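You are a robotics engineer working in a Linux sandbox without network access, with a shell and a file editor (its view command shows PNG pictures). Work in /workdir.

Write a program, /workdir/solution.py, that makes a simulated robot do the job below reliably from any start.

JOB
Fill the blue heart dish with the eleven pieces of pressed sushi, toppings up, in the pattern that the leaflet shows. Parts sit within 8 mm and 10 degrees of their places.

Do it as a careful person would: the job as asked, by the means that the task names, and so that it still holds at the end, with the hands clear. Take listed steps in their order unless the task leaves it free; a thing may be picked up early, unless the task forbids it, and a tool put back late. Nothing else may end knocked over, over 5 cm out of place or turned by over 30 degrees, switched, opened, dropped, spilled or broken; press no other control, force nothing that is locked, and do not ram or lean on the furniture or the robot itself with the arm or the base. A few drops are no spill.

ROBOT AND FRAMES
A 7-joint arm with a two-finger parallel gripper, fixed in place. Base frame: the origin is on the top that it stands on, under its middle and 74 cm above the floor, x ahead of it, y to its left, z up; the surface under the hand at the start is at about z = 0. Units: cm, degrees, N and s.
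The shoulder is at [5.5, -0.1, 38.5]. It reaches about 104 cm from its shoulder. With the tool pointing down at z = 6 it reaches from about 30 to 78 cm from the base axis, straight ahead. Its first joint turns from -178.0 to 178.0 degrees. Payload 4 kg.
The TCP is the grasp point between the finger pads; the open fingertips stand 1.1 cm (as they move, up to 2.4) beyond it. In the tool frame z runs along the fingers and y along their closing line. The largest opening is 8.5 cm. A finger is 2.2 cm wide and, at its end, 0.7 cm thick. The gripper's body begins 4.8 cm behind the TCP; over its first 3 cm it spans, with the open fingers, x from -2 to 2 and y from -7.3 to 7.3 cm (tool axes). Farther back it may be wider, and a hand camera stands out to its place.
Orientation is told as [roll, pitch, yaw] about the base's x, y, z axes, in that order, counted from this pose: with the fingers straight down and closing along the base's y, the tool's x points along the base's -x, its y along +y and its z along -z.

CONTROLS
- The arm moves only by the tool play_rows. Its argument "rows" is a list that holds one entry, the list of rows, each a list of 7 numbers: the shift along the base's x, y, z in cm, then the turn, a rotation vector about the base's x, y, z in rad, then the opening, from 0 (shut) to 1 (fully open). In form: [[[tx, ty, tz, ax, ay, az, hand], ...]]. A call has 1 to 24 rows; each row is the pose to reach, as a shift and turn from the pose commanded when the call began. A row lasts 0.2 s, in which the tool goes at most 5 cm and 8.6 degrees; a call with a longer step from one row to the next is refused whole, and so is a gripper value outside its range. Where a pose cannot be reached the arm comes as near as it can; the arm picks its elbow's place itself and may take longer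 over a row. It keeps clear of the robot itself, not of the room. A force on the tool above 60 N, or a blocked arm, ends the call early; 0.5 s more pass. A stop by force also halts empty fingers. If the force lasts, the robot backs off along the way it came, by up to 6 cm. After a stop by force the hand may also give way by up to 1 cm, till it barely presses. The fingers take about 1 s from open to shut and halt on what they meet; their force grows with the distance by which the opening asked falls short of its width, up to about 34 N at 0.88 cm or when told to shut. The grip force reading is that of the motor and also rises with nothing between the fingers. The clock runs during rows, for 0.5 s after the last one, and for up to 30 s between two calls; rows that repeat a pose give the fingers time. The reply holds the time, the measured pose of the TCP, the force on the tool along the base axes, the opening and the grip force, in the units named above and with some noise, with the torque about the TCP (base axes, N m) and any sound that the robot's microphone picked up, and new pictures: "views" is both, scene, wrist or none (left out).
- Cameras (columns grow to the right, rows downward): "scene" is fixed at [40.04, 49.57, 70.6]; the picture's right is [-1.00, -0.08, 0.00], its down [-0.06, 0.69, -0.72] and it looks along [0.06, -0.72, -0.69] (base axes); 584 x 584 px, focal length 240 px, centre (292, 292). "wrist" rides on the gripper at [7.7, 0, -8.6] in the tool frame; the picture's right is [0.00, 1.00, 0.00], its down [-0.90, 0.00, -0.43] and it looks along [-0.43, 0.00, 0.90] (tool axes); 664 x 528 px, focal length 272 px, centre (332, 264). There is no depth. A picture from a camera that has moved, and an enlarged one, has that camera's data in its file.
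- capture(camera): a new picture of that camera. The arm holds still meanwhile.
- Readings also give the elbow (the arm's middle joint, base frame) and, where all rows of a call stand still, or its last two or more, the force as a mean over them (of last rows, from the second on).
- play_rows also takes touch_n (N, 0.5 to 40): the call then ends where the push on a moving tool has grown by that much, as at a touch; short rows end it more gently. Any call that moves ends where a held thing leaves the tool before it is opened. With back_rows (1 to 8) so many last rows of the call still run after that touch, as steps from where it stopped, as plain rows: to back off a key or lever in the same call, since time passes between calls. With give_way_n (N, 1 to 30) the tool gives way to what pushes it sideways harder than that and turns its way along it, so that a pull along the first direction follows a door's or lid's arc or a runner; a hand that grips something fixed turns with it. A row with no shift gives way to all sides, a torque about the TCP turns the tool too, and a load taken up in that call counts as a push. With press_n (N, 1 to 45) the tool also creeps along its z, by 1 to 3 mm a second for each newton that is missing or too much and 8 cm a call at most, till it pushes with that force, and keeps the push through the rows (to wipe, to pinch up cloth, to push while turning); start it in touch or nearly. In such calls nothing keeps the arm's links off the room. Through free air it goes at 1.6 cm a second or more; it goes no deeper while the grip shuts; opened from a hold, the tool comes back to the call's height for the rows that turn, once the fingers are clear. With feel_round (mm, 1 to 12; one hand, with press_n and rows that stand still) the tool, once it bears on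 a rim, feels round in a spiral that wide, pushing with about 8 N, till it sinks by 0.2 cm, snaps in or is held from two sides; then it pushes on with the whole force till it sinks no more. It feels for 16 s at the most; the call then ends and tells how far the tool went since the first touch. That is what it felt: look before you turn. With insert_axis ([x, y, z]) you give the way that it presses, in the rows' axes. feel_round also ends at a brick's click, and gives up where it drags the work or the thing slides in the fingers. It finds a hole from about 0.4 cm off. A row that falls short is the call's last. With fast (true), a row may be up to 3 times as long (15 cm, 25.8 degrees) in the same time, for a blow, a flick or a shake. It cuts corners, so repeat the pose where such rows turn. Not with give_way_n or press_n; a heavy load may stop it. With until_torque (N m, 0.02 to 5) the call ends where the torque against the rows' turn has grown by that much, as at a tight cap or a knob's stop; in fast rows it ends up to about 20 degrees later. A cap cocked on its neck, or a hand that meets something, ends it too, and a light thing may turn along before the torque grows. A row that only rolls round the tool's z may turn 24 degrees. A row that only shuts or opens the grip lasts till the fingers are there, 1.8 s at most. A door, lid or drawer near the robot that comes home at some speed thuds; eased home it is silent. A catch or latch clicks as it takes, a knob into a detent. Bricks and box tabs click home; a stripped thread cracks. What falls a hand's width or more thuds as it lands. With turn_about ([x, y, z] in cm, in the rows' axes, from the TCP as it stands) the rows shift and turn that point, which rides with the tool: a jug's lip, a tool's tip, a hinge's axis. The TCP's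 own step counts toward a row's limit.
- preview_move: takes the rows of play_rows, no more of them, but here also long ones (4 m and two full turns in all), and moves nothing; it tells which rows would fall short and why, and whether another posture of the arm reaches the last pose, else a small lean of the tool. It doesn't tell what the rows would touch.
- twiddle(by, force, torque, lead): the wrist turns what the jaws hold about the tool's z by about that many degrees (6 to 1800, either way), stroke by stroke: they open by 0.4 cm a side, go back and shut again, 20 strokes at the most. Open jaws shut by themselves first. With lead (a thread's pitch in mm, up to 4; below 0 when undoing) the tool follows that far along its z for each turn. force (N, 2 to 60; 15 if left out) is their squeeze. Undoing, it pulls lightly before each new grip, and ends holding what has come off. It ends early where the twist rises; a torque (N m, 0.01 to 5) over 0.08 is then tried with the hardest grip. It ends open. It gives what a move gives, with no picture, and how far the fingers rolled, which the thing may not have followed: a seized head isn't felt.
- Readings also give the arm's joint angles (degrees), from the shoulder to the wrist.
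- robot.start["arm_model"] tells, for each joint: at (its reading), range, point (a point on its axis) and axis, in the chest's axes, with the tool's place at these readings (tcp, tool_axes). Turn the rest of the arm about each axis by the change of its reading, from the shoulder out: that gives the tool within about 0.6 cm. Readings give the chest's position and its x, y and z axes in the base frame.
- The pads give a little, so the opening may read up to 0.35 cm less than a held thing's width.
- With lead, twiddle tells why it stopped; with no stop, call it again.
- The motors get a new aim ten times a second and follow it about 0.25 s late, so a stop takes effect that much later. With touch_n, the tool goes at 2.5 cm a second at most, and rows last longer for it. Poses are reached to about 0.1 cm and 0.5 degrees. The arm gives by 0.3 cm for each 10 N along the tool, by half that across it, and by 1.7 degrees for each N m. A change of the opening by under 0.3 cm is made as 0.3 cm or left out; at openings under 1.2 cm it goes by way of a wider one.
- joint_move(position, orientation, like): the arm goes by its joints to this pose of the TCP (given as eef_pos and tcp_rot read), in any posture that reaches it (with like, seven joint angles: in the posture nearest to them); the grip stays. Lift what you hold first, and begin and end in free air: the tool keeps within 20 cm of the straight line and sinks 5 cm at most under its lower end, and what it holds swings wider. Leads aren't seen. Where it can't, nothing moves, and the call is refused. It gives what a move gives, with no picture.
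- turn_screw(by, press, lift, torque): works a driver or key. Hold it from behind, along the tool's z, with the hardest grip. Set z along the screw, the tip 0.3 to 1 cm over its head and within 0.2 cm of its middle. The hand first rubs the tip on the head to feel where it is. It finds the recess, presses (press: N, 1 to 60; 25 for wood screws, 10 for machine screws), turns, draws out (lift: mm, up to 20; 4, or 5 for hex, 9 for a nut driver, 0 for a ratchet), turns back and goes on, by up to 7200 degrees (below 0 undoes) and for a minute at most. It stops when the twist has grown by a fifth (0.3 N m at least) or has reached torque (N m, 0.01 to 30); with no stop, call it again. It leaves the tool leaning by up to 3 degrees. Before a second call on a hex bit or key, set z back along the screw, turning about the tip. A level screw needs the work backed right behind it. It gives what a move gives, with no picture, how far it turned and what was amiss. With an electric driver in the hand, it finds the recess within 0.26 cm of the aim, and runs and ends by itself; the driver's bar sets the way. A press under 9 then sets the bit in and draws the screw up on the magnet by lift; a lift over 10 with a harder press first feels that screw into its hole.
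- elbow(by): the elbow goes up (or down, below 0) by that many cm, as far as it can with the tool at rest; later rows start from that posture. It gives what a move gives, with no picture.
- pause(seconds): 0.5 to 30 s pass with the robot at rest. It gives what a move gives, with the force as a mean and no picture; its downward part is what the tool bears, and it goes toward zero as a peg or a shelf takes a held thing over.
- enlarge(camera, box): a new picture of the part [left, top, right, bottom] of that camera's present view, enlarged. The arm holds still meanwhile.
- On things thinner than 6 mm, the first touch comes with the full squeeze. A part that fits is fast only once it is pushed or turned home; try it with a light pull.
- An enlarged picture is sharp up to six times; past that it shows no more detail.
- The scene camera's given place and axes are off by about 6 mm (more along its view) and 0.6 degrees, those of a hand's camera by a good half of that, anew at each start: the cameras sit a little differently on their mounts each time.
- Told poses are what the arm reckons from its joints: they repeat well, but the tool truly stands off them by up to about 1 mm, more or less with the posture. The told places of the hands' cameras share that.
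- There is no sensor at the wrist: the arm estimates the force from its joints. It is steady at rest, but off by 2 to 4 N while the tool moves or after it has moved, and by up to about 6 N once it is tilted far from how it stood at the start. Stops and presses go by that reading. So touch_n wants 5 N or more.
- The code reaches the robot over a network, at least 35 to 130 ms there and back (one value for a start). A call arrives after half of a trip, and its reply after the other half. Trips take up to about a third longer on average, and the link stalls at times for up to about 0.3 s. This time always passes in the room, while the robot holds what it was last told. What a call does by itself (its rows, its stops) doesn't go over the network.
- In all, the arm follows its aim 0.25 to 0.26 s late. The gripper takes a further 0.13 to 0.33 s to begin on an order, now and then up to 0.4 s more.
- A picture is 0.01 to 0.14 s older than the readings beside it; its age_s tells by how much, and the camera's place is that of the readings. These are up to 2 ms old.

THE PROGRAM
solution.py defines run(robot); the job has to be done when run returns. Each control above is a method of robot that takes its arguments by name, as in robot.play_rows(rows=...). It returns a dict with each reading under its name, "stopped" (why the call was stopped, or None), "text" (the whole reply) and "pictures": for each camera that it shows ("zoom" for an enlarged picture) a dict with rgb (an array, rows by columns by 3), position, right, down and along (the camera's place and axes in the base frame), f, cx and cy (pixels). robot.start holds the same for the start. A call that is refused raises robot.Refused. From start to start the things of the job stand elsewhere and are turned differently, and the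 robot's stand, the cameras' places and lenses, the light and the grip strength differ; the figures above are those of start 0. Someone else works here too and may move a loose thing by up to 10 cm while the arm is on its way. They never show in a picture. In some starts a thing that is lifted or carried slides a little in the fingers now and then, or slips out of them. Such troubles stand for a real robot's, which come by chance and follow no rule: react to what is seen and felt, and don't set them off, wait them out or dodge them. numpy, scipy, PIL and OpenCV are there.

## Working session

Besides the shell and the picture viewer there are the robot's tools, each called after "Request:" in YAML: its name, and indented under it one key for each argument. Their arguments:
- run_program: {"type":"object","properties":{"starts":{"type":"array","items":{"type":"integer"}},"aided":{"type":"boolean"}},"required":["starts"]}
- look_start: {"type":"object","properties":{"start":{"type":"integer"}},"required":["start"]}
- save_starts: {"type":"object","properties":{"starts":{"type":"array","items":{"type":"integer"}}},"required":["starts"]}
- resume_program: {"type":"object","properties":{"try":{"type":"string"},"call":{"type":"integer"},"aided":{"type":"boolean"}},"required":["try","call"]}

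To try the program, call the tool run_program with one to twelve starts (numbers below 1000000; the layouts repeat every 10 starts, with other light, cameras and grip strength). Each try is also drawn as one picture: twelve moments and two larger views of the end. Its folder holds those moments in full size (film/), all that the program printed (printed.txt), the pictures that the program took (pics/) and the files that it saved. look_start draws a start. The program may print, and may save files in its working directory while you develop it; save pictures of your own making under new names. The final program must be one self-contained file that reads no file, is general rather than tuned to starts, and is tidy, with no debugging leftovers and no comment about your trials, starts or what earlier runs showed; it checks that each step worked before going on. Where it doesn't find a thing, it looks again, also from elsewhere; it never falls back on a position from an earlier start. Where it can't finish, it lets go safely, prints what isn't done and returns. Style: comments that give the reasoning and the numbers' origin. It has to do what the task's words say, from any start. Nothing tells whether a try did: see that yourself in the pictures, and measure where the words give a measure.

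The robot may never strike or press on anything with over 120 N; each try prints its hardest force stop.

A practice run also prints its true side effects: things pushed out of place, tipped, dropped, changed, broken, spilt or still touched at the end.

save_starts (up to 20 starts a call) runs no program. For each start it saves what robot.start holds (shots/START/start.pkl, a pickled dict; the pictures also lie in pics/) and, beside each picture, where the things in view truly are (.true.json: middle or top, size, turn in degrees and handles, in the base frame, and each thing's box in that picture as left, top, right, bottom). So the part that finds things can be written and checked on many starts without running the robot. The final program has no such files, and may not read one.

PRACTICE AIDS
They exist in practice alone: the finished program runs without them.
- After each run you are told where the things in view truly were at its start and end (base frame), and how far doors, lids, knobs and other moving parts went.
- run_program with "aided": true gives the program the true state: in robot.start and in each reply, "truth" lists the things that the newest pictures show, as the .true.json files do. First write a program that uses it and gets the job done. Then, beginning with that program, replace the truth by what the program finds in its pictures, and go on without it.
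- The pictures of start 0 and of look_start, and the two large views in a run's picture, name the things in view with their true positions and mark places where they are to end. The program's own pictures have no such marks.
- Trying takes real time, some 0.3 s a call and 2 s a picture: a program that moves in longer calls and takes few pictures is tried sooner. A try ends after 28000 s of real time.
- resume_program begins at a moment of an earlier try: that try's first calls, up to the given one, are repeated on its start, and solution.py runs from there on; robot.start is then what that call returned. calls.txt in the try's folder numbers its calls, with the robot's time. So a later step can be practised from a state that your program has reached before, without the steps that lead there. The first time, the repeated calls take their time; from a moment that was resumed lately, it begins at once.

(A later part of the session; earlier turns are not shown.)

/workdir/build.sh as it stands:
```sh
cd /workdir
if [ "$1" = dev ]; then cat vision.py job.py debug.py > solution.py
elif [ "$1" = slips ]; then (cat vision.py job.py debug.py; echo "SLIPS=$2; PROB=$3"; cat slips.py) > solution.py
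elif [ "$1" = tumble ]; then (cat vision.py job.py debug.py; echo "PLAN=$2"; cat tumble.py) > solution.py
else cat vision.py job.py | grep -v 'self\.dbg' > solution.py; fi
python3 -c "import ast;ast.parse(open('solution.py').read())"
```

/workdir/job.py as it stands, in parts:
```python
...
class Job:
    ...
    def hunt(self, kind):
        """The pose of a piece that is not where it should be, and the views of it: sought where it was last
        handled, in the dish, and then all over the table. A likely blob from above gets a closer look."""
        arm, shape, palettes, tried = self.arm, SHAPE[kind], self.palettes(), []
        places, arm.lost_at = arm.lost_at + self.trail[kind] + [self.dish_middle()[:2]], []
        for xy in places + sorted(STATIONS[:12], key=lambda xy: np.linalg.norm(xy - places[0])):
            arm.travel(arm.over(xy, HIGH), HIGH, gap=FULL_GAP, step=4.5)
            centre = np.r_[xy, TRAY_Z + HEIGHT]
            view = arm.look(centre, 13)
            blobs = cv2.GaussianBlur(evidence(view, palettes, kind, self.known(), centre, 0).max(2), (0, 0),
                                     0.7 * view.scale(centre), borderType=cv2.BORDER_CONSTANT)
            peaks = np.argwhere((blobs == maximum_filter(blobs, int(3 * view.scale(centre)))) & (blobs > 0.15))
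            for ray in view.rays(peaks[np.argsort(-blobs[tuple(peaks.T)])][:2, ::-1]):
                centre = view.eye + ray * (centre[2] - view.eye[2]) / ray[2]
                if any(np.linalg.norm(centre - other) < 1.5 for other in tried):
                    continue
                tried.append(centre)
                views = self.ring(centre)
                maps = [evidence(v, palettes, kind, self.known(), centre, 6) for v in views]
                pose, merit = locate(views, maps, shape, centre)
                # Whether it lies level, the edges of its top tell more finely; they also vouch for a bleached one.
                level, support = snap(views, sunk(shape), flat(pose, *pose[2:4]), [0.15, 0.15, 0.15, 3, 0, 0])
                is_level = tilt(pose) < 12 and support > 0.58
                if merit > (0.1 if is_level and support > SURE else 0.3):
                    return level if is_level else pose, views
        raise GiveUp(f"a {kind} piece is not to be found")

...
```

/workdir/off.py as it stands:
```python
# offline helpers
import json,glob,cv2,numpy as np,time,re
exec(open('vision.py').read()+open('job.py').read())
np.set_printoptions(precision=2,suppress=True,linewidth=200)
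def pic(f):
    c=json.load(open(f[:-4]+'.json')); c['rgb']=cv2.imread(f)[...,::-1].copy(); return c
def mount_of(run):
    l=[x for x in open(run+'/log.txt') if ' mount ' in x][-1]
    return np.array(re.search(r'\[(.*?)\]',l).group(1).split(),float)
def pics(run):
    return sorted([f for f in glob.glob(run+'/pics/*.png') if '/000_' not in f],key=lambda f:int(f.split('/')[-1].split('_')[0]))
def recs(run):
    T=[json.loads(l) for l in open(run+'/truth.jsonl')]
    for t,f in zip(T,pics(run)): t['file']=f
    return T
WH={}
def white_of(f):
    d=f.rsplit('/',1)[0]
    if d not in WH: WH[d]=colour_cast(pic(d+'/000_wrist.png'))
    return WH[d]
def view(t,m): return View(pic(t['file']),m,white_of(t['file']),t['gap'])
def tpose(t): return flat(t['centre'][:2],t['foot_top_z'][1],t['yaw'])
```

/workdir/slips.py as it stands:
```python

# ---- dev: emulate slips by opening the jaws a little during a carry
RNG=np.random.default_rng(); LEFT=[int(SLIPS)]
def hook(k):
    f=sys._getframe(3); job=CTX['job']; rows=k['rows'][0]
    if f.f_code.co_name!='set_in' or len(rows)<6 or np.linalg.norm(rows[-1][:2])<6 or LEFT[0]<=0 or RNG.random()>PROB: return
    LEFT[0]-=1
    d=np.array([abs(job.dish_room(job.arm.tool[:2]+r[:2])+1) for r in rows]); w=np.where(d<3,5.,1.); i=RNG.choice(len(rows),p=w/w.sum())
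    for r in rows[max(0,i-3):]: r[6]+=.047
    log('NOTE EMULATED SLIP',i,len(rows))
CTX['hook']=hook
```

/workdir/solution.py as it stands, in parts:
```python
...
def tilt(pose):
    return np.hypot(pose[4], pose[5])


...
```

```bash
cd /workdir && python3 - <<'EOF'
j=open('job.py').read()
a="is_level = tilt(pose) < 12 and support > 0.58\n"
assert j.count(a)==1
j=j.replace(a,"is_level = tilt(pose) < 12 and support > 0.55 + tilt(pose) / 100\n")
open('job.py','w').write(j)
EOF
bash build.sh && cp solution.py solution_060.py && awk 'length>120' solution.py; grep -nE "dbg|truth|open\(|start [0-9]|trial|TODO|earlier" solution.py; python3 -m pyflakes solution.py 2>/dev/null; diff solution_054.py solution.py
```

```text
274c274
<         self.view, self.points = view, points[seen]
---
>         self.view, self.points, self.normals = view, points[seen], normals[seen]
277c277
<         along = view.project(place(self.points + 0.01 * np.cross([0, 0, 1], normals[seen]), pose)) - self.at
---
>         along = view.project(place(self.points + 0.01 * np.cross([0, 0, 1], self.normals), pose)) - self.at
298a299,301
>     def nearness(self, pose):
>         return match(self.strength, self.offsets(pose), max(0.06, 1.3 / self.scale))[2]
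> 
301,302c304,309
<         near = match(self.strength, self.offsets(pose), max(0.06, 1.3 / self.scale))[2]
<         return near.sum() / max(len(near), 40)
---
>         return self.nearness(pose).sum() / max(len(self.points), 40)
> 
>     def weakest_side(self, pose):
>         """The support on the side that has the least. A side that hardly shows counts as a fair one."""
>         weights = (self.normals[:, :2] @ unit(np.arange(0, 360, 15)).T).clip(0) ** 2
>         return np.min((self.nearness(pose) @ weights + 2 * 0.7) / (weights.sum(0) + 2))
400a408,409
> RARE = 2e-5                                      # the least frequency of a colour, for none is impossible
> 
430a440,448
> def rice_share(view, palettes, kind, pose):
>     """The share of a top, without its border, that looks more like rice than like the topping."""
>     points, scale = SKIN[SHAPE[kind]].points, view.scale(pose[:3])
>     inner = place(points[(points[:, 2] == 0) & (depth_in(SHAPE[kind], np.zeros(6), points[:, :2]) > 0.3)], pose)
>     lab, grainy = (lookup(image, view.project(inner)[None])[0]
>                    for image in (cv2.GaussianBlur(view.lab, (0, 0), 0.04 * scale), graininess(view, scale)))
>     return np.mean(view.shows(inner) & (palettes["rice"][cells(lab)] * grainy > palettes[kind][cells(lab)] + RARE))
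> 
> 
447c465
<     other += frequencies(lab[apart][::3])[colour] * (1 - 0.7 * grainy) + 2e-5        # no colour is impossible
---
>     other += frequencies(lab[apart][::3])[colour] * (1 - 0.7 * grainy) + RARE
675c693
<         """Whether the jaws press on something, by a mean of the motor's force, which is noisy."""
---
>         """Whether the jaws press on something, by three readings of the motor's force, which is noisy."""
677c695
<         return np.mean([reply["grasp_force"] for reply in replies]) > FELT
---
>         return np.median([reply["grasp_force"] for reply in replies]) > FELT
729,731c747,749
< # Closed further than 1 mm under a thing's width the jaws may press with 20 N, and rice dents from
< # 7 N on. 1 mm gives about 1 N, under which a heavy piece creeps down a little while it is carried.
< SQUEEZE = 0.1
---
> # Held more than 1 mm off the opening asked, the jaws press with 20 N, and rice dents from 7 N on. A piece
> # gives by up to 1 mm at some 1 N, which holds a square; the others weigh twice as much and need a little more.
> SQUEEZE = dict(fan=0.15, bar=0.15, square=0.1)
904a923,925
>     def palettes(self):
>         return {name: palette(samples) for name, samples in self.colours.items()}
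> 
1015c1036,1038
<                 if local is not None and support > SURE and view.coloured_like(kind, pose, burnt=True):
---
>                 # A bar that has slid along itself keeps its long edges, but one end gets 0.4 at most.
>                 slid = SHAPE[kind] == "bar" and Edges(view, sunk("bar"), pose, ()).weakest_side(pose) < 0.45
>                 if local is not None and support > SURE and not slid and view.coloured_like(kind, pose, burnt=True):
1020a1044,1050
>     def is_down(self, aslant, number):
>         """From above, a piece that rests on an edge looks much like one that is down. In a view from aslant
>         its outline is elsewhere, or its rice shows; of a true top a fifth at most passes for that."""
>         kind, pose = SLOTS[number].kind, in_dish(self.dish, self.filled[number])
>         pose, support = snap([aslant], sunk(SHAPE[kind]), pose, [0.06, 0.06, 0, 0.5, 0, 0])
>         return support > 0.6 and rice_share(aslant, self.palettes(), kind, pose) < 0.35
> 
1126c1156
<     def pick(self, tool, width, rise, spare):
---
>     def pick(self, shape, tool, width, rise, spare):
1134c1164
<             for squeeze in SQUEEZE + 0.05 * np.arange(7):        # a piece may be dented, and so narrower
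---
>             for squeeze in np.arange(SQUEEZE[shape], 0.41, 0.05):        # a piece may be dented, and so narrower
1233c1263
<         if self.pick(tool, HOLD[shape].width, grasp.depth + 0.5, grasp.depth - 0.6) \
---
>         if self.pick(shape, tool, HOLD[shape].width, grasp.depth + 0.5, grasp.depth - 0.6) \
1237,1239c1267
<             # From above, a piece that rests on an edge looks much like one that is down.
<             if number in self.filled and snap([aslant], sunk(shape), in_dish(self.dish, self.filled[number]),
<                                               [0.06, 0.06, 0, 0.5, 0, 0])[1] < 0.6:
---
>             if number in self.filled and not self.is_down(aslant, number):
1262,1263c1290
<         arm, shape, tried = self.arm, SHAPE[kind], []
<         palettes = {name: palette(samples) for name, samples in self.colours.items()}
---
>         arm, shape, palettes, tried = self.arm, SHAPE[kind], self.palettes(), []
1280,1282c1307,1311
<                 if merit > 0.3:          # whether it lies level, the edges of its top tell more finely
<                     level, support = snap(views, sunk(shape), flat(pose, *pose[2:4]), [0.15, 0.15, 0.15, 3, 0, 0])
<                     return level if tilt(pose) < 12 and support > 0.58 else pose, views
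---
>                 # Whether it lies level, the edges of its top tell more finely; they also vouch for a bleached one.
>                 level, support = snap(views, sunk(shape), flat(pose, *pose[2:4]), [0.15, 0.15, 0.15, 3, 0, 0])
>                 is_level = tilt(pose) < 12 and support > 0.55 + tilt(pose) / 100
>                 if merit > (0.1 if is_level and support > SURE else 0.3):
>                     return level if is_level else pose, views
1364c1393
<         if self.pick(grip, width, 3, 0.5):
---
>         if self.pick(SHAPE[kind], grip, width, 3, 0.5):
1423a1453
>             stands = tilt(pose) == 0 and pose[2] < TRAY_Z + HEIGHT + 0.3         # a higher one is propped up
1427c1457
<             elif tilt(pose) == 0 and self.dish_room(pose[:2]) < -2 and self.hunts[kind] % 3 \
---
>             elif stands and self.dish_room(pose[:2]) < -2 and self.hunts[kind] % 3 \
```

Request:
run_program:
  starts: [500,501,502,503,504,505,506,507,508,509]

```text
start 500: the program ran to its end; ended at 383 s after 309 calls; force stops 0; side effects: none; picture: runs/060_start500/film.png
truly, at the start (base frame, cm): heart dish middle [31.1, -9.9, 1.1], turned -120.0 degrees; salmon sushi fan middle [51.5, -3.2, 1.6], turned -125.0 degrees; salmon sushi fan middle [7.8, -23.4, 1.6], turned -58.0 degrees; tuna sushi fan middle [10.5, -42.2, 1.6], turned -138.0 degrees; tuna sushi fan middle [47.8, 15.4, 1.6], turned -40.0 degrees; cucumber sushi bar middle [46.0, 3.5, 1.6], turned -131.0 degrees; cucumber sushi bar middle [1.1, -31.6, 1.6], turned -52.0 degrees; radish sushi square middle [58.8, 4.4, 1.6], turned -127.0 degrees; radish sushi square middle [18.2, -35.2, 1.6], turned -144.0 degrees; egg sushi square middle [40.1, 8.4, 1.6], turned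 -145.0 degrees; egg sushi square middle [12.5, -29.7, 1.6], turned -126.0 degrees; nori sushi square middle [53.5, 10.2, 1.6], turned -132.0 degrees; sushi heart leaflet middle [47.1, -32.4, 13.3], turned -136.0 degrees; steel sushi tray middle [49.4, 6.4, 0.7], turned -135.0 degrees; napkin middle [61.3, 24.3, 2.3], its own corners [[60.8, 22.6, 0.1], [68.9, 19.0, 0.2], [58.5, 29.8, 5.3], [57.8, 34.1, 0.1]], 15% lying open
truly, at the end (base frame, cm): heart dish middle [31.0, -9.9, 1.1], turned -120.0 degrees; salmon sushi fan middle [30.0, -17.5, 2.0], turned -165.0 degrees; salmon sushi fan middle [37.1, -5.2, 1.9], turned 16.0 degrees; tuna sushi fan middle [38.4, -10.0, 2.0], turned -75.0 degrees; tuna sushi fan middle [34.8, -16.1, 2.0], turned -74.0 degrees; cucumber sushi bar middle [31.3, -5.9, 2.0], turned -165.0 degrees; cucumber sushi bar middle [27.7, -12.1, 2.0], turned -75.0 degrees; radish sushi square middle [34.7, -11.8, 2.0], turned -76.0 degrees; radish sushi square middle [26.4, -7.2, 2.0], turned -75.0 degrees; egg sushi square middle [33.7, -8.7, 2.0], turned -167.0 degrees; egg sushi square middle [31.3, -12.8, 2.0], turned -75.0 degrees; nori sushi square middle [30.5, -9.6, 2.0], turned -164.0 degrees; sushi heart leaflet middle [47.1, -32.4, 13.3], turned -136.0 degrees; brown sushi tray middle [9.0, -32.6, 0.7], turned -138.0 degrees; steel sushi tray middle [49.4, 6.4, 0.7], turned -135.0 degrees
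All eleven pieces are in place.

start 501: the program ran to its end; ended at 333 s after 280 calls; force stops 0; side effects: none; picture: runs/060_start501/film.png
truly, at the start (base frame, cm): heart dish middle [34.6, 1.5, 1.1], turned -138.0 degrees; salmon sushi fan middle [57.3, 5.2, 1.6], turned -126.0 degrees; salmon sushi fan middle [13.6, -16.1, 1.6], turned -49.0 degrees; tuna sushi fan middle [19.0, -34.3, 1.6], turned -129.0 degrees; tuna sushi fan middle [53.8, 23.8, 1.6], turned -41.0 degrees; cucumber sushi bar middle [51.9, 11.9, 1.6], turned -132.0 degrees; cucumber sushi bar middle [8.1, -25.2, 1.6], turned -43.0 degrees; radish sushi square middle [64.6, 12.7, 1.6], turned -128.0 degrees; radish sushi square middle [25.6, -26.3, 1.6], turned -135.0 degrees; egg sushi square middle [46.0, 16.9, 1.6], turned -146.0 degrees; egg sushi square middle [19.2, -21.7, 1.6], turned -117.0 degrees; nori sushi square middle [59.4, 18.5, 1.6], turned -133.0 degrees; steel sushi tray middle [55.3, 14.8, 0.7], turned -136.0 degrees; napkin middle [68.4, 31.4, 2.3], its own corners [[67.9, 29.7, 0.1], [76.0, 26.1, 0.2], [65.5, 36.9, 5.3], [64.8, 41.2, 0.1]], 15% lying open; sushi heart leaflet middle [57.8, -20.6, 13.3], turned -135.0 degrees
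truly, at the end (base frame, cm): heart dish middle [34.6, 1.5, 1.1], turned -138.0 degrees; salmon sushi fan middle [31.5, -5.4, 2.0], turned 178.0 degrees; salmon sushi fan middle [41.6, 4.3, 2.0], turned -2.0 degrees; tuna sushi fan middle [41.5, -0.8, 2.0], turned -93.0 degrees; tuna sushi fan middle [36.4, -5.6, 2.0], turned -92.0 degrees; cucumber sushi bar middle [36.0, 5.4, 2.0], turned 177.0 degrees; cucumber sushi bar middle [30.7, 0.5, 2.0], turned 87.0 degrees; radish sushi square middle [31.0, 5.6, 2.0], turned 178.0 degrees; radish sushi square middle [37.3, -1.4, 2.0], turned -92.0 degrees; egg sushi square middle [33.9, -1.2, 2.0], turned 177.0 degrees; egg sushi square middle [37.3, 2.0, 2.0], turned -94.0 degrees; nori sushi square middle [34.1, 2.1, 2.0], turned 178.0 degrees; steel sushi tray middle [55.3, 14.8, 0.7], turned -136.0 degrees; brown sushi tray middle [16.1, -25.0, 0.7], turned -129.0 degrees; sushi heart leaflet middle [57.8, -20.6, 13.3], turned -135.0 degrees
All eleven pieces are in place.

start 502: the program ran to its end; ended at 405 s after 318 calls; force stops 0; side effects: none; picture: runs/060_start502/film.png
truly, at the start (base frame, cm): heart dish middle [33.8, -6.7, 1.1], turned -128.0 degrees; salmon sushi fan middle [58.1, 4.0, 1.6], turned -123.0 degrees; salmon sushi fan middle [16.6, -15.1, 1.6], turned -57.0 degrees; tuna sushi fan middle [19.4, -34.0, 1.6], turned -137.0 degrees; tuna sushi fan middle [53.7, 22.4, 1.6], turned -38.0 degrees; cucumber sushi bar middle [52.4, 10.4, 1.6], turned -129.0 degrees; cucumber sushi bar middle [9.9, -23.4, 1.6], turned -51.0 degrees; radish sushi square middle [65.1, 11.9, 1.6], turned -125.0 degrees; radish sushi square middle [27.0, -26.9, 1.6], turned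 -143.0 degrees; egg sushi square middle [46.3, 15.1, 1.6], turned -143.0 degrees; egg sushi square middle [21.3, -21.5, 1.6], turned -125.0 degrees; nori sushi square middle [59.5, 17.4, 1.6], turned -130.0 degrees; sushi heart leaflet middle [57.6, -21.4, 13.3], turned -134.0 degrees; brown sushi tray middle [17.8, -24.3, 0.7], turned -137.0 degrees
truly, at the end (base frame, cm): heart dish middle [33.8, -6.7, 1.1], turned -128.0 degrees; salmon sushi fan middle [31.8, -14.1, 2.0], turned -173.0 degrees; salmon sushi fan middle [40.4, -2.9, 2.0], turned 7.0 degrees; tuna sushi fan middle [36.7, -13.5, 2.0], turned -85.0 degrees; tuna sushi fan middle [41.0, -7.8, 2.0], turned -83.0 degrees; cucumber sushi bar middle [34.7, -2.7, 2.0], turned -174.0 degrees; cucumber sushi bar middle [30.2, -8.5, 2.0], turned -83.0 degrees; radish sushi square middle [29.6, -3.4, 2.0], turned -172.0 degrees; radish sushi square middle [36.9, -9.2, 2.0], turned -83.0 degrees; egg sushi square middle [36.6, -5.9, 2.0], turned -172.0 degrees; egg sushi square middle [33.6, -9.6, 2.0], turned -83.0 degrees; nori sushi square middle [33.3, -6.3, 2.0], turned -173.0 degrees; brown sushi tray middle [17.8, -24.3, 0.7], turned -137.0 degrees; sushi heart leaflet middle [57.6, -21.4, 13.3], turned -134.0 degrees; steel sushi tray middle [55.7, 13.5, 0.7], turned -133.0 degrees
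All eleven pieces are in place.

start 503: the program ran to its end; ended at 348 s after 284 calls; force stops 0; side effects: none; picture: runs/060_start503/film.png
truly, at the start (base frame, cm): heart dish middle [34.4, -5.0, 1.1], turned -141.0 degrees; salmon sushi fan middle [55.7, 4.5, 1.6], turned -130.0 degrees; salmon sushi fan middle [14.3, -16.1, 1.6], turned -54.0 degrees; tuna sushi fan middle [18.2, -34.7, 1.6], turned -134.0 degrees; tuna sushi fan middle [53.7, 23.3, 1.6], turned -45.0 degrees; cucumber sushi bar middle [50.8, 11.6, 1.6], turned -136.0 degrees; cucumber sushi bar middle [8.1, -24.7, 1.6], turned -48.0 degrees; radish sushi square middle [63.6, 11.5, 1.6], turned -132.0 degrees; radish sushi square middle [25.4, -27.3, 1.6], turned -140.0 degrees; egg sushi square middle [45.4, 17.0, 1.6], turned -150.0 degrees; egg sushi square middle [19.4, -22.1, 1.6], turned -122.0 degrees; nori sushi square middle [58.8, 17.7, 1.6], turned -137.0 degrees; steel sushi tray middle [54.5, 14.3, 0.7], turned -140.0 degrees; sushi heart leaflet middle [58.6, -20.4, 13.3], turned -136.0 degrees; napkin middle [68.4, 31.4, 2.3], its own corners [[67.9, 29.7, 0.1], [76.0, 26.1, 0.2], [65.6, 36.9, 5.3], [64.8, 41.1, 0.1]], 15% lying open
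truly, at the end (base frame, cm): heart dish middle [34.4, -5.0, 1.1], turned -141.0 degrees; salmon sushi fan middle [30.7, -11.7, 2.0], turned 175.0 degrees; salmon sushi fan middle [41.8, -2.7, 2.0], turned -6.0 degrees; tuna sushi fan middle [41.2, -7.8, 2.0], turned -96.0 degrees; tuna sushi fan middle [35.7, -12.1, 2.0], turned -96.0 degrees; cucumber sushi bar middle [36.2, -1.4, 2.0], turned 174.0 degrees; cucumber sushi bar middle [30.4, -5.8, 2.0], turned -96.0 degrees; radish sushi square middle [31.1, -0.8, 2.0], turned 174.0 degrees; radish sushi square middle [37.0, -8.2, 2.0], turned -96.0 degrees; egg sushi square middle [33.7, -7.7, 2.0], turned 172.0 degrees; egg sushi square middle [37.2, -4.9, 2.0], turned -95.0 degrees; nori sushi square middle [34.0, -4.4, 2.0], turned 173.0 degrees; brown sushi tray middle [16.1, -25.2, 0.7], turned -134.0 degrees; sushi heart leaflet middle [58.6, -20.4, 13.3], turned -136.0 degrees; steel sushi tray middle [54.5, 14.3, 0.7], turned -140.0 degrees
All eleven pieces are in place.

start 504: the program ran to its end; ended at 322 s after 284 calls; force stops 0; side effects: none; picture: runs/060_start504/film.png
truly, at the start (base frame, cm): heart dish middle [37.5, -6.1, 1.1], turned -112.0 degrees; salmon sushi fan middle [56.5, 4.5, 1.6], turned -127.0 degrees; salmon sushi fan middle [16.7, -14.5, 1.6], turned -52.0 degrees; tuna sushi fan middle [21.1, -33.0, 1.6], turned -132.0 degrees; tuna sushi fan middle [53.6, 23.1, 1.6], turned -42.0 degrees; cucumber sushi bar middle [51.3, 11.3, 1.6], turned -133.0 degrees; cucumber sushi bar middle [10.8, -23.3, 1.6], turned -46.0 degrees; radish sushi square middle [64.1, 11.7, 1.6], turned -129.0 degrees; radish sushi square middle [28.2, -25.3, 1.6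], turned -138.0 degrees; egg sushi square middle [45.6, 16.5, 1.6], turned -147.0 degrees; egg sushi square middle [22.0, -20.4, 1.6], turned -120.0 degrees; nori sushi square middle [59.0, 17.7, 1.6], turned -134.0 degrees; sushi heart leaflet middle [55.1, -22.5, 13.3], turned -135.0 degrees; brown sushi tray middle [18.7, -23.5, 0.7], turned -132.0 degrees
truly, at the end (base frame, cm): heart dish middle [37.5, -6.1, 1.1], turned -112.0 degrees; salmon sushi fan middle [37.7, -13.8, 2.0], turned -156.0 degrees; salmon sushi fan middle [42.7, -0.5, 2.0], turned 26.0 degrees; tuna sushi fan middle [42.2, -11.8, 2.0], turned -68.0 degrees; tuna sushi fan middle [44.8, -5.2, 2.0], turned -67.0 degrees; cucumber sushi bar middle [34.5, -8.8, 2.0], turned 113.0 degrees; cucumber sushi bar middle [37.1, -2.1, 2.0], turned 23.0 degrees; radish sushi square middle [41.3, -7.6, 2.0], turned -157.0 degrees; radish sushi square middle [32.6, -4.0, 2.0], turned -68.0 degrees; egg sushi square middle [39.9, -4.5, 2.0], turned -157.0 degrees; egg sushi square middle [38.2, -8.9, 2.0], turned -67.0 degrees; nori sushi square middle [36.9, -5.8, 2.0], turned -157.0 degrees; sushi heart leaflet middle [55.1, -22.5, 13.3], turned -135.0 degrees; brown sushi tray middle [18.7, -23.5, 0.7], turned -132.0 degrees; steel sushi tray middle [54.8, 14.1, 0.7], turned -137.0 degrees
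All eleven pieces are in place.

start 505: the program ran to its end; ended at 334 s after 284 calls; force stops 0; side effects: none; picture: runs/060_start505/film.png
truly, at the start (base frame, cm): heart dish middle [35.1, -8.5, 1.1], turned -131.0 degrees; salmon sushi fan middle [56.3, 4.2, 1.6], turned -128.0 degrees; salmon sushi fan middle [16.2, -15.7, 1.6], turned -56.0 degrees; tuna sushi fan middle [19.6, -34.4, 1.6], turned -136.0 degrees; tuna sushi fan middle [53.6, 22.9, 1.6], turned -43.0 degrees; cucumber sushi bar middle [51.2, 11.1, 1.6], turned -134.0 degrees; cucumber sushi bar middle [9.8, -24.2, 1.6], turned -50.0 degrees; radish sushi square middle [64.0, 11.4, 1.6], turned -130.0 degrees; radish sushi square middle [27.0, -27.1, 1.6], turned -142.0 degrees; egg sushi square middle [45.6, 16.3, 1.6], turned -148.0 degrees; egg sushi square middle [21.1, -21.9, 1.6], turned -124.0 degrees; nori sushi square middle [59.0, 17.4, 1.6], turned -135.0 degrees; steel sushi tray middle [54.8, 13.9, 0.7], turned -138.0 degrees; sushi heart leaflet middle [55.1, -22.5, 13.3], turned -135.0 degrees; napkin middle [68.4, 31.4, 2.3], its own corners [[67.9, 29.7, 0.1], [76.0, 26.1, 0.2], [65.6, 36.9, 5.3], [64.8, 41.1, 0.1]], 15% lying open
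truly, at the end (base frame, cm): heart dish middle [35.1, -8.5, 1.1], turned -131.0 degrees; salmon sushi fan middle [32.5, -15.8, 2.0], turned -177.0 degrees; salmon sushi fan middle [41.7, -5.0, 2.0], turned 4.0 degrees; tuna sushi fan middle [42.3, -9.9, 2.0], turned -85.0 degrees; tuna sushi fan middle [37.7, -15.4, 2.0], turned -85.0 degrees; cucumber sushi bar middle [36.0, -4.7, 2.0], turned -176.0 degrees; cucumber sushi bar middle [31.4, -10.2, 2.0], turned -86.0 degrees; radish sushi square middle [31.0, -5.1, 2.0], turned -177.0 degrees; radish sushi square middle [38.1, -11.2, 2.0], turned -84.0 degrees; egg sushi square middle [34.8, -11.4, 2.0], turned -175.0 degrees; egg sushi square middle [37.8, -7.9, 2.0], turned -87.0 degrees; nori sushi square middle [34.6, -8.1, 2.0], turned -176.0 degrees; brown sushi tray middle [17.7, -24.8, 0.7], turned -136.0 degrees; sushi heart leaflet middle [55.1, -22.5, 13.3], turned -135.0 degrees; steel sushi tray middle [54.8, 13.9, 0.7], turned -138.0 degrees
All eleven pieces are in place.

start 506: the program ran to its end; ended at 339 s after 279 calls; force stops 0; side effects: none; picture: runs/060_start506/film.png
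truly, at the start (base frame, cm): heart dish middle [32.7, -5.2, 1.1], turned -131.0 degrees; salmon sushi fan middle [57.1, 4.4, 1.6], turned -127.0 degrees; salmon sushi fan middle [15.0, -16.1, 1.6], turned -56.0 degrees; tuna sushi fan middle [18.1, -34.8, 1.6], turned -136.0 degrees; tuna sushi fan middle [54.1, 23.0, 1.6], turned -42.0 degrees; cucumber sushi bar middle [51.9, 11.2, 1.6], turned -133.0 degrees; cucumber sushi bar middle [8.4, -24.4, 1.6], turned -50.0 degrees; radish sushi square middle [64.6, 11.7, 1.6], turned -129.0 degrees; radish sushi square middle [25.6, -27.7, 1.6], turned -142.0 degrees; egg sushi square middle [46.1, 16.3, 1.6], turned -147.0 degrees; egg sushi square middle [19.8, -22.3, 1.6], turned -124.0 degrees; nori sushi square middle [59.5, 17.6, 1.6], turned -134.0 degrees; sushi heart leaflet middle [56.7, -21.2, 13.3], turned -136.0 degrees; steel sushi tray middle [55.4, 14.0, 0.7], turned -137.0 degrees; napkin middle [68.4, 31.4, 2.3], its own corners [[67.9, 29.7, 0.1], [76.0, 26.1, 0.2], [65.6, 36.9, 5.3], [64.8, 41.1, 0.1]], 15% lying open
truly, at the end (base frame, cm): heart dish middle [32.7, -5.2, 1.1], turned -131.0 degrees; salmon sushi fan middle [30.2, -12.4, 2.0], turned -176.0 degrees; salmon sushi fan middle [39.4, -1.6, 2.0], turned 5.0 degrees; tuna sushi fan middle [39.8, -6.7, 2.0], turned -85.0 degrees; tuna sushi fan middle [35.2, -12.1, 2.0], turned -86.0 degrees; cucumber sushi bar middle [33.7, -1.3, 2.0], turned -177.0 degrees; cucumber sushi bar middle [28.8, -6.5, 2.0], turned -87.0 degrees; radish sushi square middle [35.4, -7.9, 2.0], turned -177.0 degrees; radish sushi square middle [28.6, -1.6, 2.0], turned -87.0 degrees; egg sushi square middle [32.3, -8.0, 2.0], turned -176.0 degrees;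 egg sushi square middle [35.5, -4.5, 2.0], turned -87.0 degrees; nori sushi square middle [32.2, -4.7, 2.0], turned -175.0 degrees; brown sushi tray middle [16.3, -25.2, 0.7], turned -136.0 degrees; sushi heart leaflet middle [56.7, -21.2, 13.3], turned -136.0 degrees; steel sushi tray middle [55.4, 14.0, 0.7], turned -137.0 degrees
All eleven pieces are in place.

start 507: the program ran to its end; ended at 329 s after 279 calls; force stops 0; side effects: none; picture: runs/060_start507/film.png
truly, at the start (base frame, cm): heart dish middle [35.9, -4.5, 1.1], turned -135.0 degrees; salmon sushi fan middle [56.0, 5.1, 1.6], turned -131.0 degrees; salmon sushi fan middle [13.0, -16.6, 1.6], turned -48.0 degrees; tuna sushi fan middle [18.8, -34.7, 1.6], turned -128.0 degrees; tuna sushi fan middle [54.2, 23.9, 1.6], turned -46.0 degrees; cucumber sushi bar middle [51.2, 12.2, 1.6], turned -137.0 degrees; cucumber sushi bar middle [7.8, -25.9, 1.6], turned -42.0 degrees; radish sushi square middle [64.0, 11.9, 1.6], turned -133.0 degrees; radish sushi square middle [25.2, -26.6, 1.6], turned -134.0 degrees; egg sushi square middle [45.8, 17.7, 1.6], turned -151.0 degrees; egg sushi square middle [18.7, -22.1, 1.6], turned -116.0 degrees; nori sushi square middle [59.2, 18.1, 1.6], turned -138.0 degrees; sushi heart leaflet middle [55.5, -23.1, 13.3], turned -134.0 degrees; steel sushi tray middle [54.9, 14.8, 0.7], turned -141.0 degrees
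truly, at the end (base frame, cm): heart dish middle [35.9, -4.5, 1.1], turned -135.0 degrees; salmon sushi fan middle [33.0, -11.6, 2.0], turned -179.0 degrees; salmon sushi fan middle [43.0, -1.5, 2.0], turned 0.0 degrees; tuna sushi fan middle [42.8, -6.6, 2.0], turned -90.0 degrees; tuna sushi fan middle [38.1, -11.5, 2.0], turned -89.0 degrees; cucumber sushi bar middle [32.1, -5.7, 2.0], turned 90.0 degrees; cucumber sushi bar middle [37.1, -0.7, 2.0], turned 0.0 degrees; radish sushi square middle [38.8, -7.4, 2.0], turned 180.0 degrees; radish sushi square middle [32.1, -0.7, 2.0], turned -90.0 degrees; egg sushi square middle [35.5, -7.3, 2.0], turned 179.0 degrees; egg sushi square middle [38.7, -4.1, 2.0], turned -90.0 degrees; nori sushi square middle [35.5, -4.0, 2.0], turned 180.0 degrees; sushi heart leaflet middle [55.5, -23.1, 13.3], turned -134.0 degrees; brown sushi tray middle [15.7, -25.5, 0.7], turned -128.0 degrees; steel sushi tray middle [54.9, 14.8, 0.7], turned -141.0 degrees
All eleven pieces are in place.

start 508: the program ran to its end; ended at 356 s after 303 calls; force stops 0; side effects: none; picture: runs/060_start508/film.png
truly, at the start (base frame, cm): heart dish middle [35.8, -5.2, 1.1], turned -163.0 degrees; salmon sushi fan middle [55.9, 4.1, 1.6], turned -127.0 degrees; salmon sushi fan middle [15.7, -16.3, 1.6], turned -57.0 degrees; tuna sushi fan middle [18.7, -35.1, 1.6], turned -137.0 degrees; tuna sushi fan middle [52.8, 22.7, 1.6], turned -42.0 degrees; cucumber sushi bar middle [50.6, 10.9, 1.6], turned -133.0 degrees; cucumber sushi bar middle [9.1, -24.7, 1.6], turned -51.0 degrees; radish sushi square middle [63.4, 11.4, 1.6], turned -129.0 degrees; radish sushi square middle [26.3, -28.0, 1.6],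 turned -143.0 degrees; egg sushi square middle [44.9, 16.0, 1.6], turned -147.0 degrees; egg sushi square middle [20.5, -22.6, 1.6], turned -125.0 degrees; nori sushi square middle [58.3, 17.3, 1.6], turned -134.0 degrees; sushi heart leaflet middle [59.0, -21.7, 13.3], turned -135.0 degrees; brown sushi tray middle [17.0, -25.5, 0.7], turned -137.0 degrees
truly, at the end (base frame, cm): heart dish middle [35.8, -5.2, 1.1], turned -163.0 degrees; salmon sushi fan middle [29.9, -10.0, 2.0], turned 151.0 degrees; salmon sushi fan middle [43.3, -5.8, 2.0], turned -28.0 degrees; tuna sushi fan middle [34.3, -12.4, 2.0], turned -118.0 degrees; tuna sushi fan middle [41.1, -10.3, 2.0], turned -119.0 degrees; cucumber sushi bar middle [38.8, -2.4, 2.0], turned 152.0 degrees; cucumber sushi bar middle [31.8, -4.6, 2.0], turned 62.0 degrees; radish sushi square middle [34.5, -0.2, 2.0], turned 152.0 degrees; radish sushi square middle [37.0, -9.1, 2.0], turned -117.0 degrees; egg sushi square middle [38.7, -6.1, 2.0], turned 152.0 degrees; egg sushi square middle [34.0, -7.5, 2.0], turned -118.0 degrees; nori sushi square middle [35.7, -4.6, 2.0], turned 152.0 degrees; brown sushi tray middle [17.0, -25.5, 0.7], turned -137.0 degrees; sushi heart leaflet middle [59.0, -21.7, 13.3], turned -135.0 degrees; steel sushi tray middle [54.1, 13.7, 0.7], turned -137.0 degrees
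All eleven pieces are in place.

start 509: the program ran to its end; ended at 330 s after 285 calls; force stops 0; side effects: none; picture: runs/060_start509/film.png
truly, at the start (base frame, cm): heart dish middle [37.2, -5.1, 1.1], turned -130.0 degrees; salmon sushi fan middle [56.3, 4.3, 1.6], turned -130.0 degrees; salmon sushi fan middle [14.8, -15.5, 1.6], turned -56.0 degrees; tuna sushi fan middle [18.0, -34.2, 1.6], turned -136.0 degrees; tuna sushi fan middle [54.2, 23.1, 1.6], turned -45.0 degrees; cucumber sushi bar middle [51.4, 11.3, 1.6], turned -136.0 degrees; cucumber sushi bar middle [8.3, -23.9, 1.6], turned -50.0 degrees; radish sushi square middle [64.2, 11.3, 1.6], turned -132.0 degrees; radish sushi square middle [25.5, -27.1, 1.6], turned -142.0 degrees; egg sushi square middle [45.9, 16.8, 1.6], turned -150.0 degrees; egg sushi square middle [19.7, -21.7, 1.6], turned -124.0 degrees; nori sushi square middle [59.4, 17.4, 1.6], turned -137.0 degrees; sushi heart leaflet middle [55.6, -23.5, 13.3], turned -136.0 degrees; steel sushi tray middle [55.0, 14.0, 0.7], turned -140.0 degrees
truly, at the end (base frame, cm): heart dish middle [37.2, -5.1, 1.1], turned -130.0 degrees; salmon sushi fan middle [35.0, -12.5, 2.0], turned -172.0 degrees; salmon sushi fan middle [44.0, -1.5, 2.0], turned 5.0 degrees; tuna sushi fan middle [44.3, -6.4, 2.0], turned -85.0 degrees; tuna sushi fan middle [40.1, -11.8, 2.0], turned -84.0 degrees; cucumber sushi bar middle [38.3, -1.1, 2.0], turned -175.0 degrees; cucumber sushi bar middle [33.6, -6.8, 2.0], turned -85.0 degrees; radish sushi square middle [40.4, -7.6, 2.0], turned -176.0 degrees; radish sushi square middle [33.2, -1.7, 2.0], turned -85.0 degrees; egg sushi square middle [40.1, -4.3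, 2.0], turned -174.0 degrees; egg sushi square middle [37.0, -8.0, 2.0], turned -85.0 degrees; nori sushi square middle [36.9, -4.6, 2.0], turned -175.0 degrees; sushi heart leaflet middle [55.6, -23.5, 13.3], turned -136.0 degrees; brown sushi tray middle [16.2, -24.6, 0.7], turned -136.0 degrees; steel sushi tray middle [55.0, 14.0, 0.7], turned -140.0 degrees
All eleven pieces are in place.
```

```bash
cd /workdir && cmp solution.py solution_060.py && wc -l solution.py && ls runs | grep '^060' && ls runs/060_start502 && for s in 500 501 502 503 504 505 506 507 508 509; do echo "== $s"; cat runs/060_start$s/printed.txt; wc -l < runs/060_start$s/calls.txt; done; cat meas.py
```

```text
1491 solution.py
060_start500
060_start501
060_start502
060_start503
060_start504
060_start505
060_start506
060_start507
060_start508
060_start509
calls.txt
film
film.png
pics
printed.txt
solution.py
== 500
All eleven pieces are in place.
309
== 501
All eleven pieces are in place.
280
== 502
All eleven pieces are in place.
318
== 503
All eleven pieces are in place.
284
== 504
All eleven pieces are in place.
284
== 505
All eleven pieces are in place.
284
== 506
All eleven pieces are in place.
279
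== 507
All eleven pieces are in place.
279
== 508
All eleven pieces are in place.
303
== 509
All eleven pieces are in place.
285
exec(open('off.py').read())
E={400:((31.0,-9.9,-120),"30.1 -17.5 -164;37.0 -5.1 16;38.4 -10.0 -74;34.9 -16.2 -75;31.2 -5.9 -165;27.7 -12.1 -75;26.5 -7.2 -75;34.6 -11.9 -75;33.6 -8.7 -166;31.5 -12.8 -75;30.5 -9.5 -165"),
401:((34.6,1.5,-138),"31.5 -5.2 178;41.8 4.2 -3;41.5 -0.9 -93;36.4 -5.6 -92;30.8 0.5 -92;36.1 5.3 -3;31.0 5.6 178;37.4 -1.5 -92;34.1 -1.1 176;37.4 1.8 -91;34.2 2.1 177"),
402:((33.8,-6.7,-128),"31.8 -14.1 -173;40.3 -2.9 7;41.0 -7.9 -82;36.8 -13.4 -83;34.6 -2.8 -173;30.2 -8.4 -83;29.6 -3.4 -173;37.0 -9.2 -83;33.7 -9.6 -174;36.5 -6.0 -83;33.3 -6.3 -173"),
403:((34.4,-5.0,-141),"30.7 -11.7 174;41.7 -2.9 -6;35.6 -12.2 -96;41.1 -7.8 -97;30.5 -5.7 84;36.1 -1.3 -6;37.0 -8.1 175;31.0 -0.8 -96;37.4 -4.8 175;33.6 -7.8 -96;34.1 -4.4 174"),
404:((37.5,-6.1,-112),"37.6 -13.6 -156;42.9 -0.6 24;42.3 -11.7 -66;44.8 -5.2 -67;37.3 -2.1 -157;34.4 -8.8 -67;41.3 -7.6 -156;32.6 -4.1 -67;40.0 -4.5 -157;38.2 -8.9 -67;36.9 -5.9 -157"),
405:((35.1,-8.5,-131),"32.8 -15.9 -175;41.9 -5.1 4;37.6 -15.5 -86;42.2 -10.0 -85;36.1 -4.7 -176;31.3 -10.1 -86;38.2 -11.3 -176;30.9 -5.0 -88;34.7 -11.5 -175;37.9 -7.9 -86;34.7 -8.2 -176"),
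406:((32.7,-5.2,-131),"30.3 -12.4 -176;39.4 -1.7 4;35.2 -12.0 -86;39.9 -6.5 -84;33.7 -1.2 -176;29.0 -6.5 -87;35.8 -7.7 -177;28.6 -1.5 -86;35.6 -4.4 -177;32.3 -8.0 -88;32.3 -4.7 -176"),
407:((35.9,-4.5,-135),"32.9 -11.6 -179;42.9 -1.5 -1;43.0 -6.6 -90;38.0 -11.5 -89;37.2 -0.6 -180;32.0 -5.8 -90;32.2 -0.8 180;38.7 -7.4 -90;38.8 -4.0 180;35.3 -7.4 -90;35.5 -4.1 180"),
408:((35.8,-5.2,-163),"30.0 -10.0 152;43.3 -5.7 -27;34.5 -12.4 -117;41.1 -10.3 -117;38.6 -2.3 152;31.8 -4.4 62;37.0 -9.0 152;34.3 0.0 -117;38.4 -5.9 154;34.1 -7.4 -117;35.6 -4.5 151"),
409:((37.2,-5.1,-130),"35.1 -12.4 -174;44.0 -1.5 5;40.0 -11.9 -84;44.4 -6.5 -85;33.6 -6.8 -84;38.1 -1.2 5;33.0 -1.7 -84;40.4 -7.8 -85;40.0 -4.4 -173;37.0 -8.0 -84;36.7 -4.7 -175")}
K=['salmon']*2+['tuna']*2+['cucumber']*2+['radish']*2+['egg']*2+['nori']
def meas(E):
  for s,(d,txt) in E.items():
    P=np.array([r.split() for r in txt.split(';')],float); dish=flat(np.array(d[:2])-(7.68-4.95*2**.5)*unit(d[2]+90),2.1,d[2]+45); e=[];a=[]
    for sl in SLOTS:
        p=in_dish(dish,flat(sl.xy,TOP_Z,sl.yaw)); q=min((q for k,q in zip(K,P) if k==sl.kind),key=lambda q:np.linalg.norm(q[:2]-p[:2]))
        e.append(10*np.linalg.norm(q[:2]-p[:2])); a.append(abs(wrap(q[2]-p[3],PERIOD[SHAPE[sl.kind]])))
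    print(s,'max %.1f mm %.0f deg'%(max(e),max(a)))
meas(E)
```

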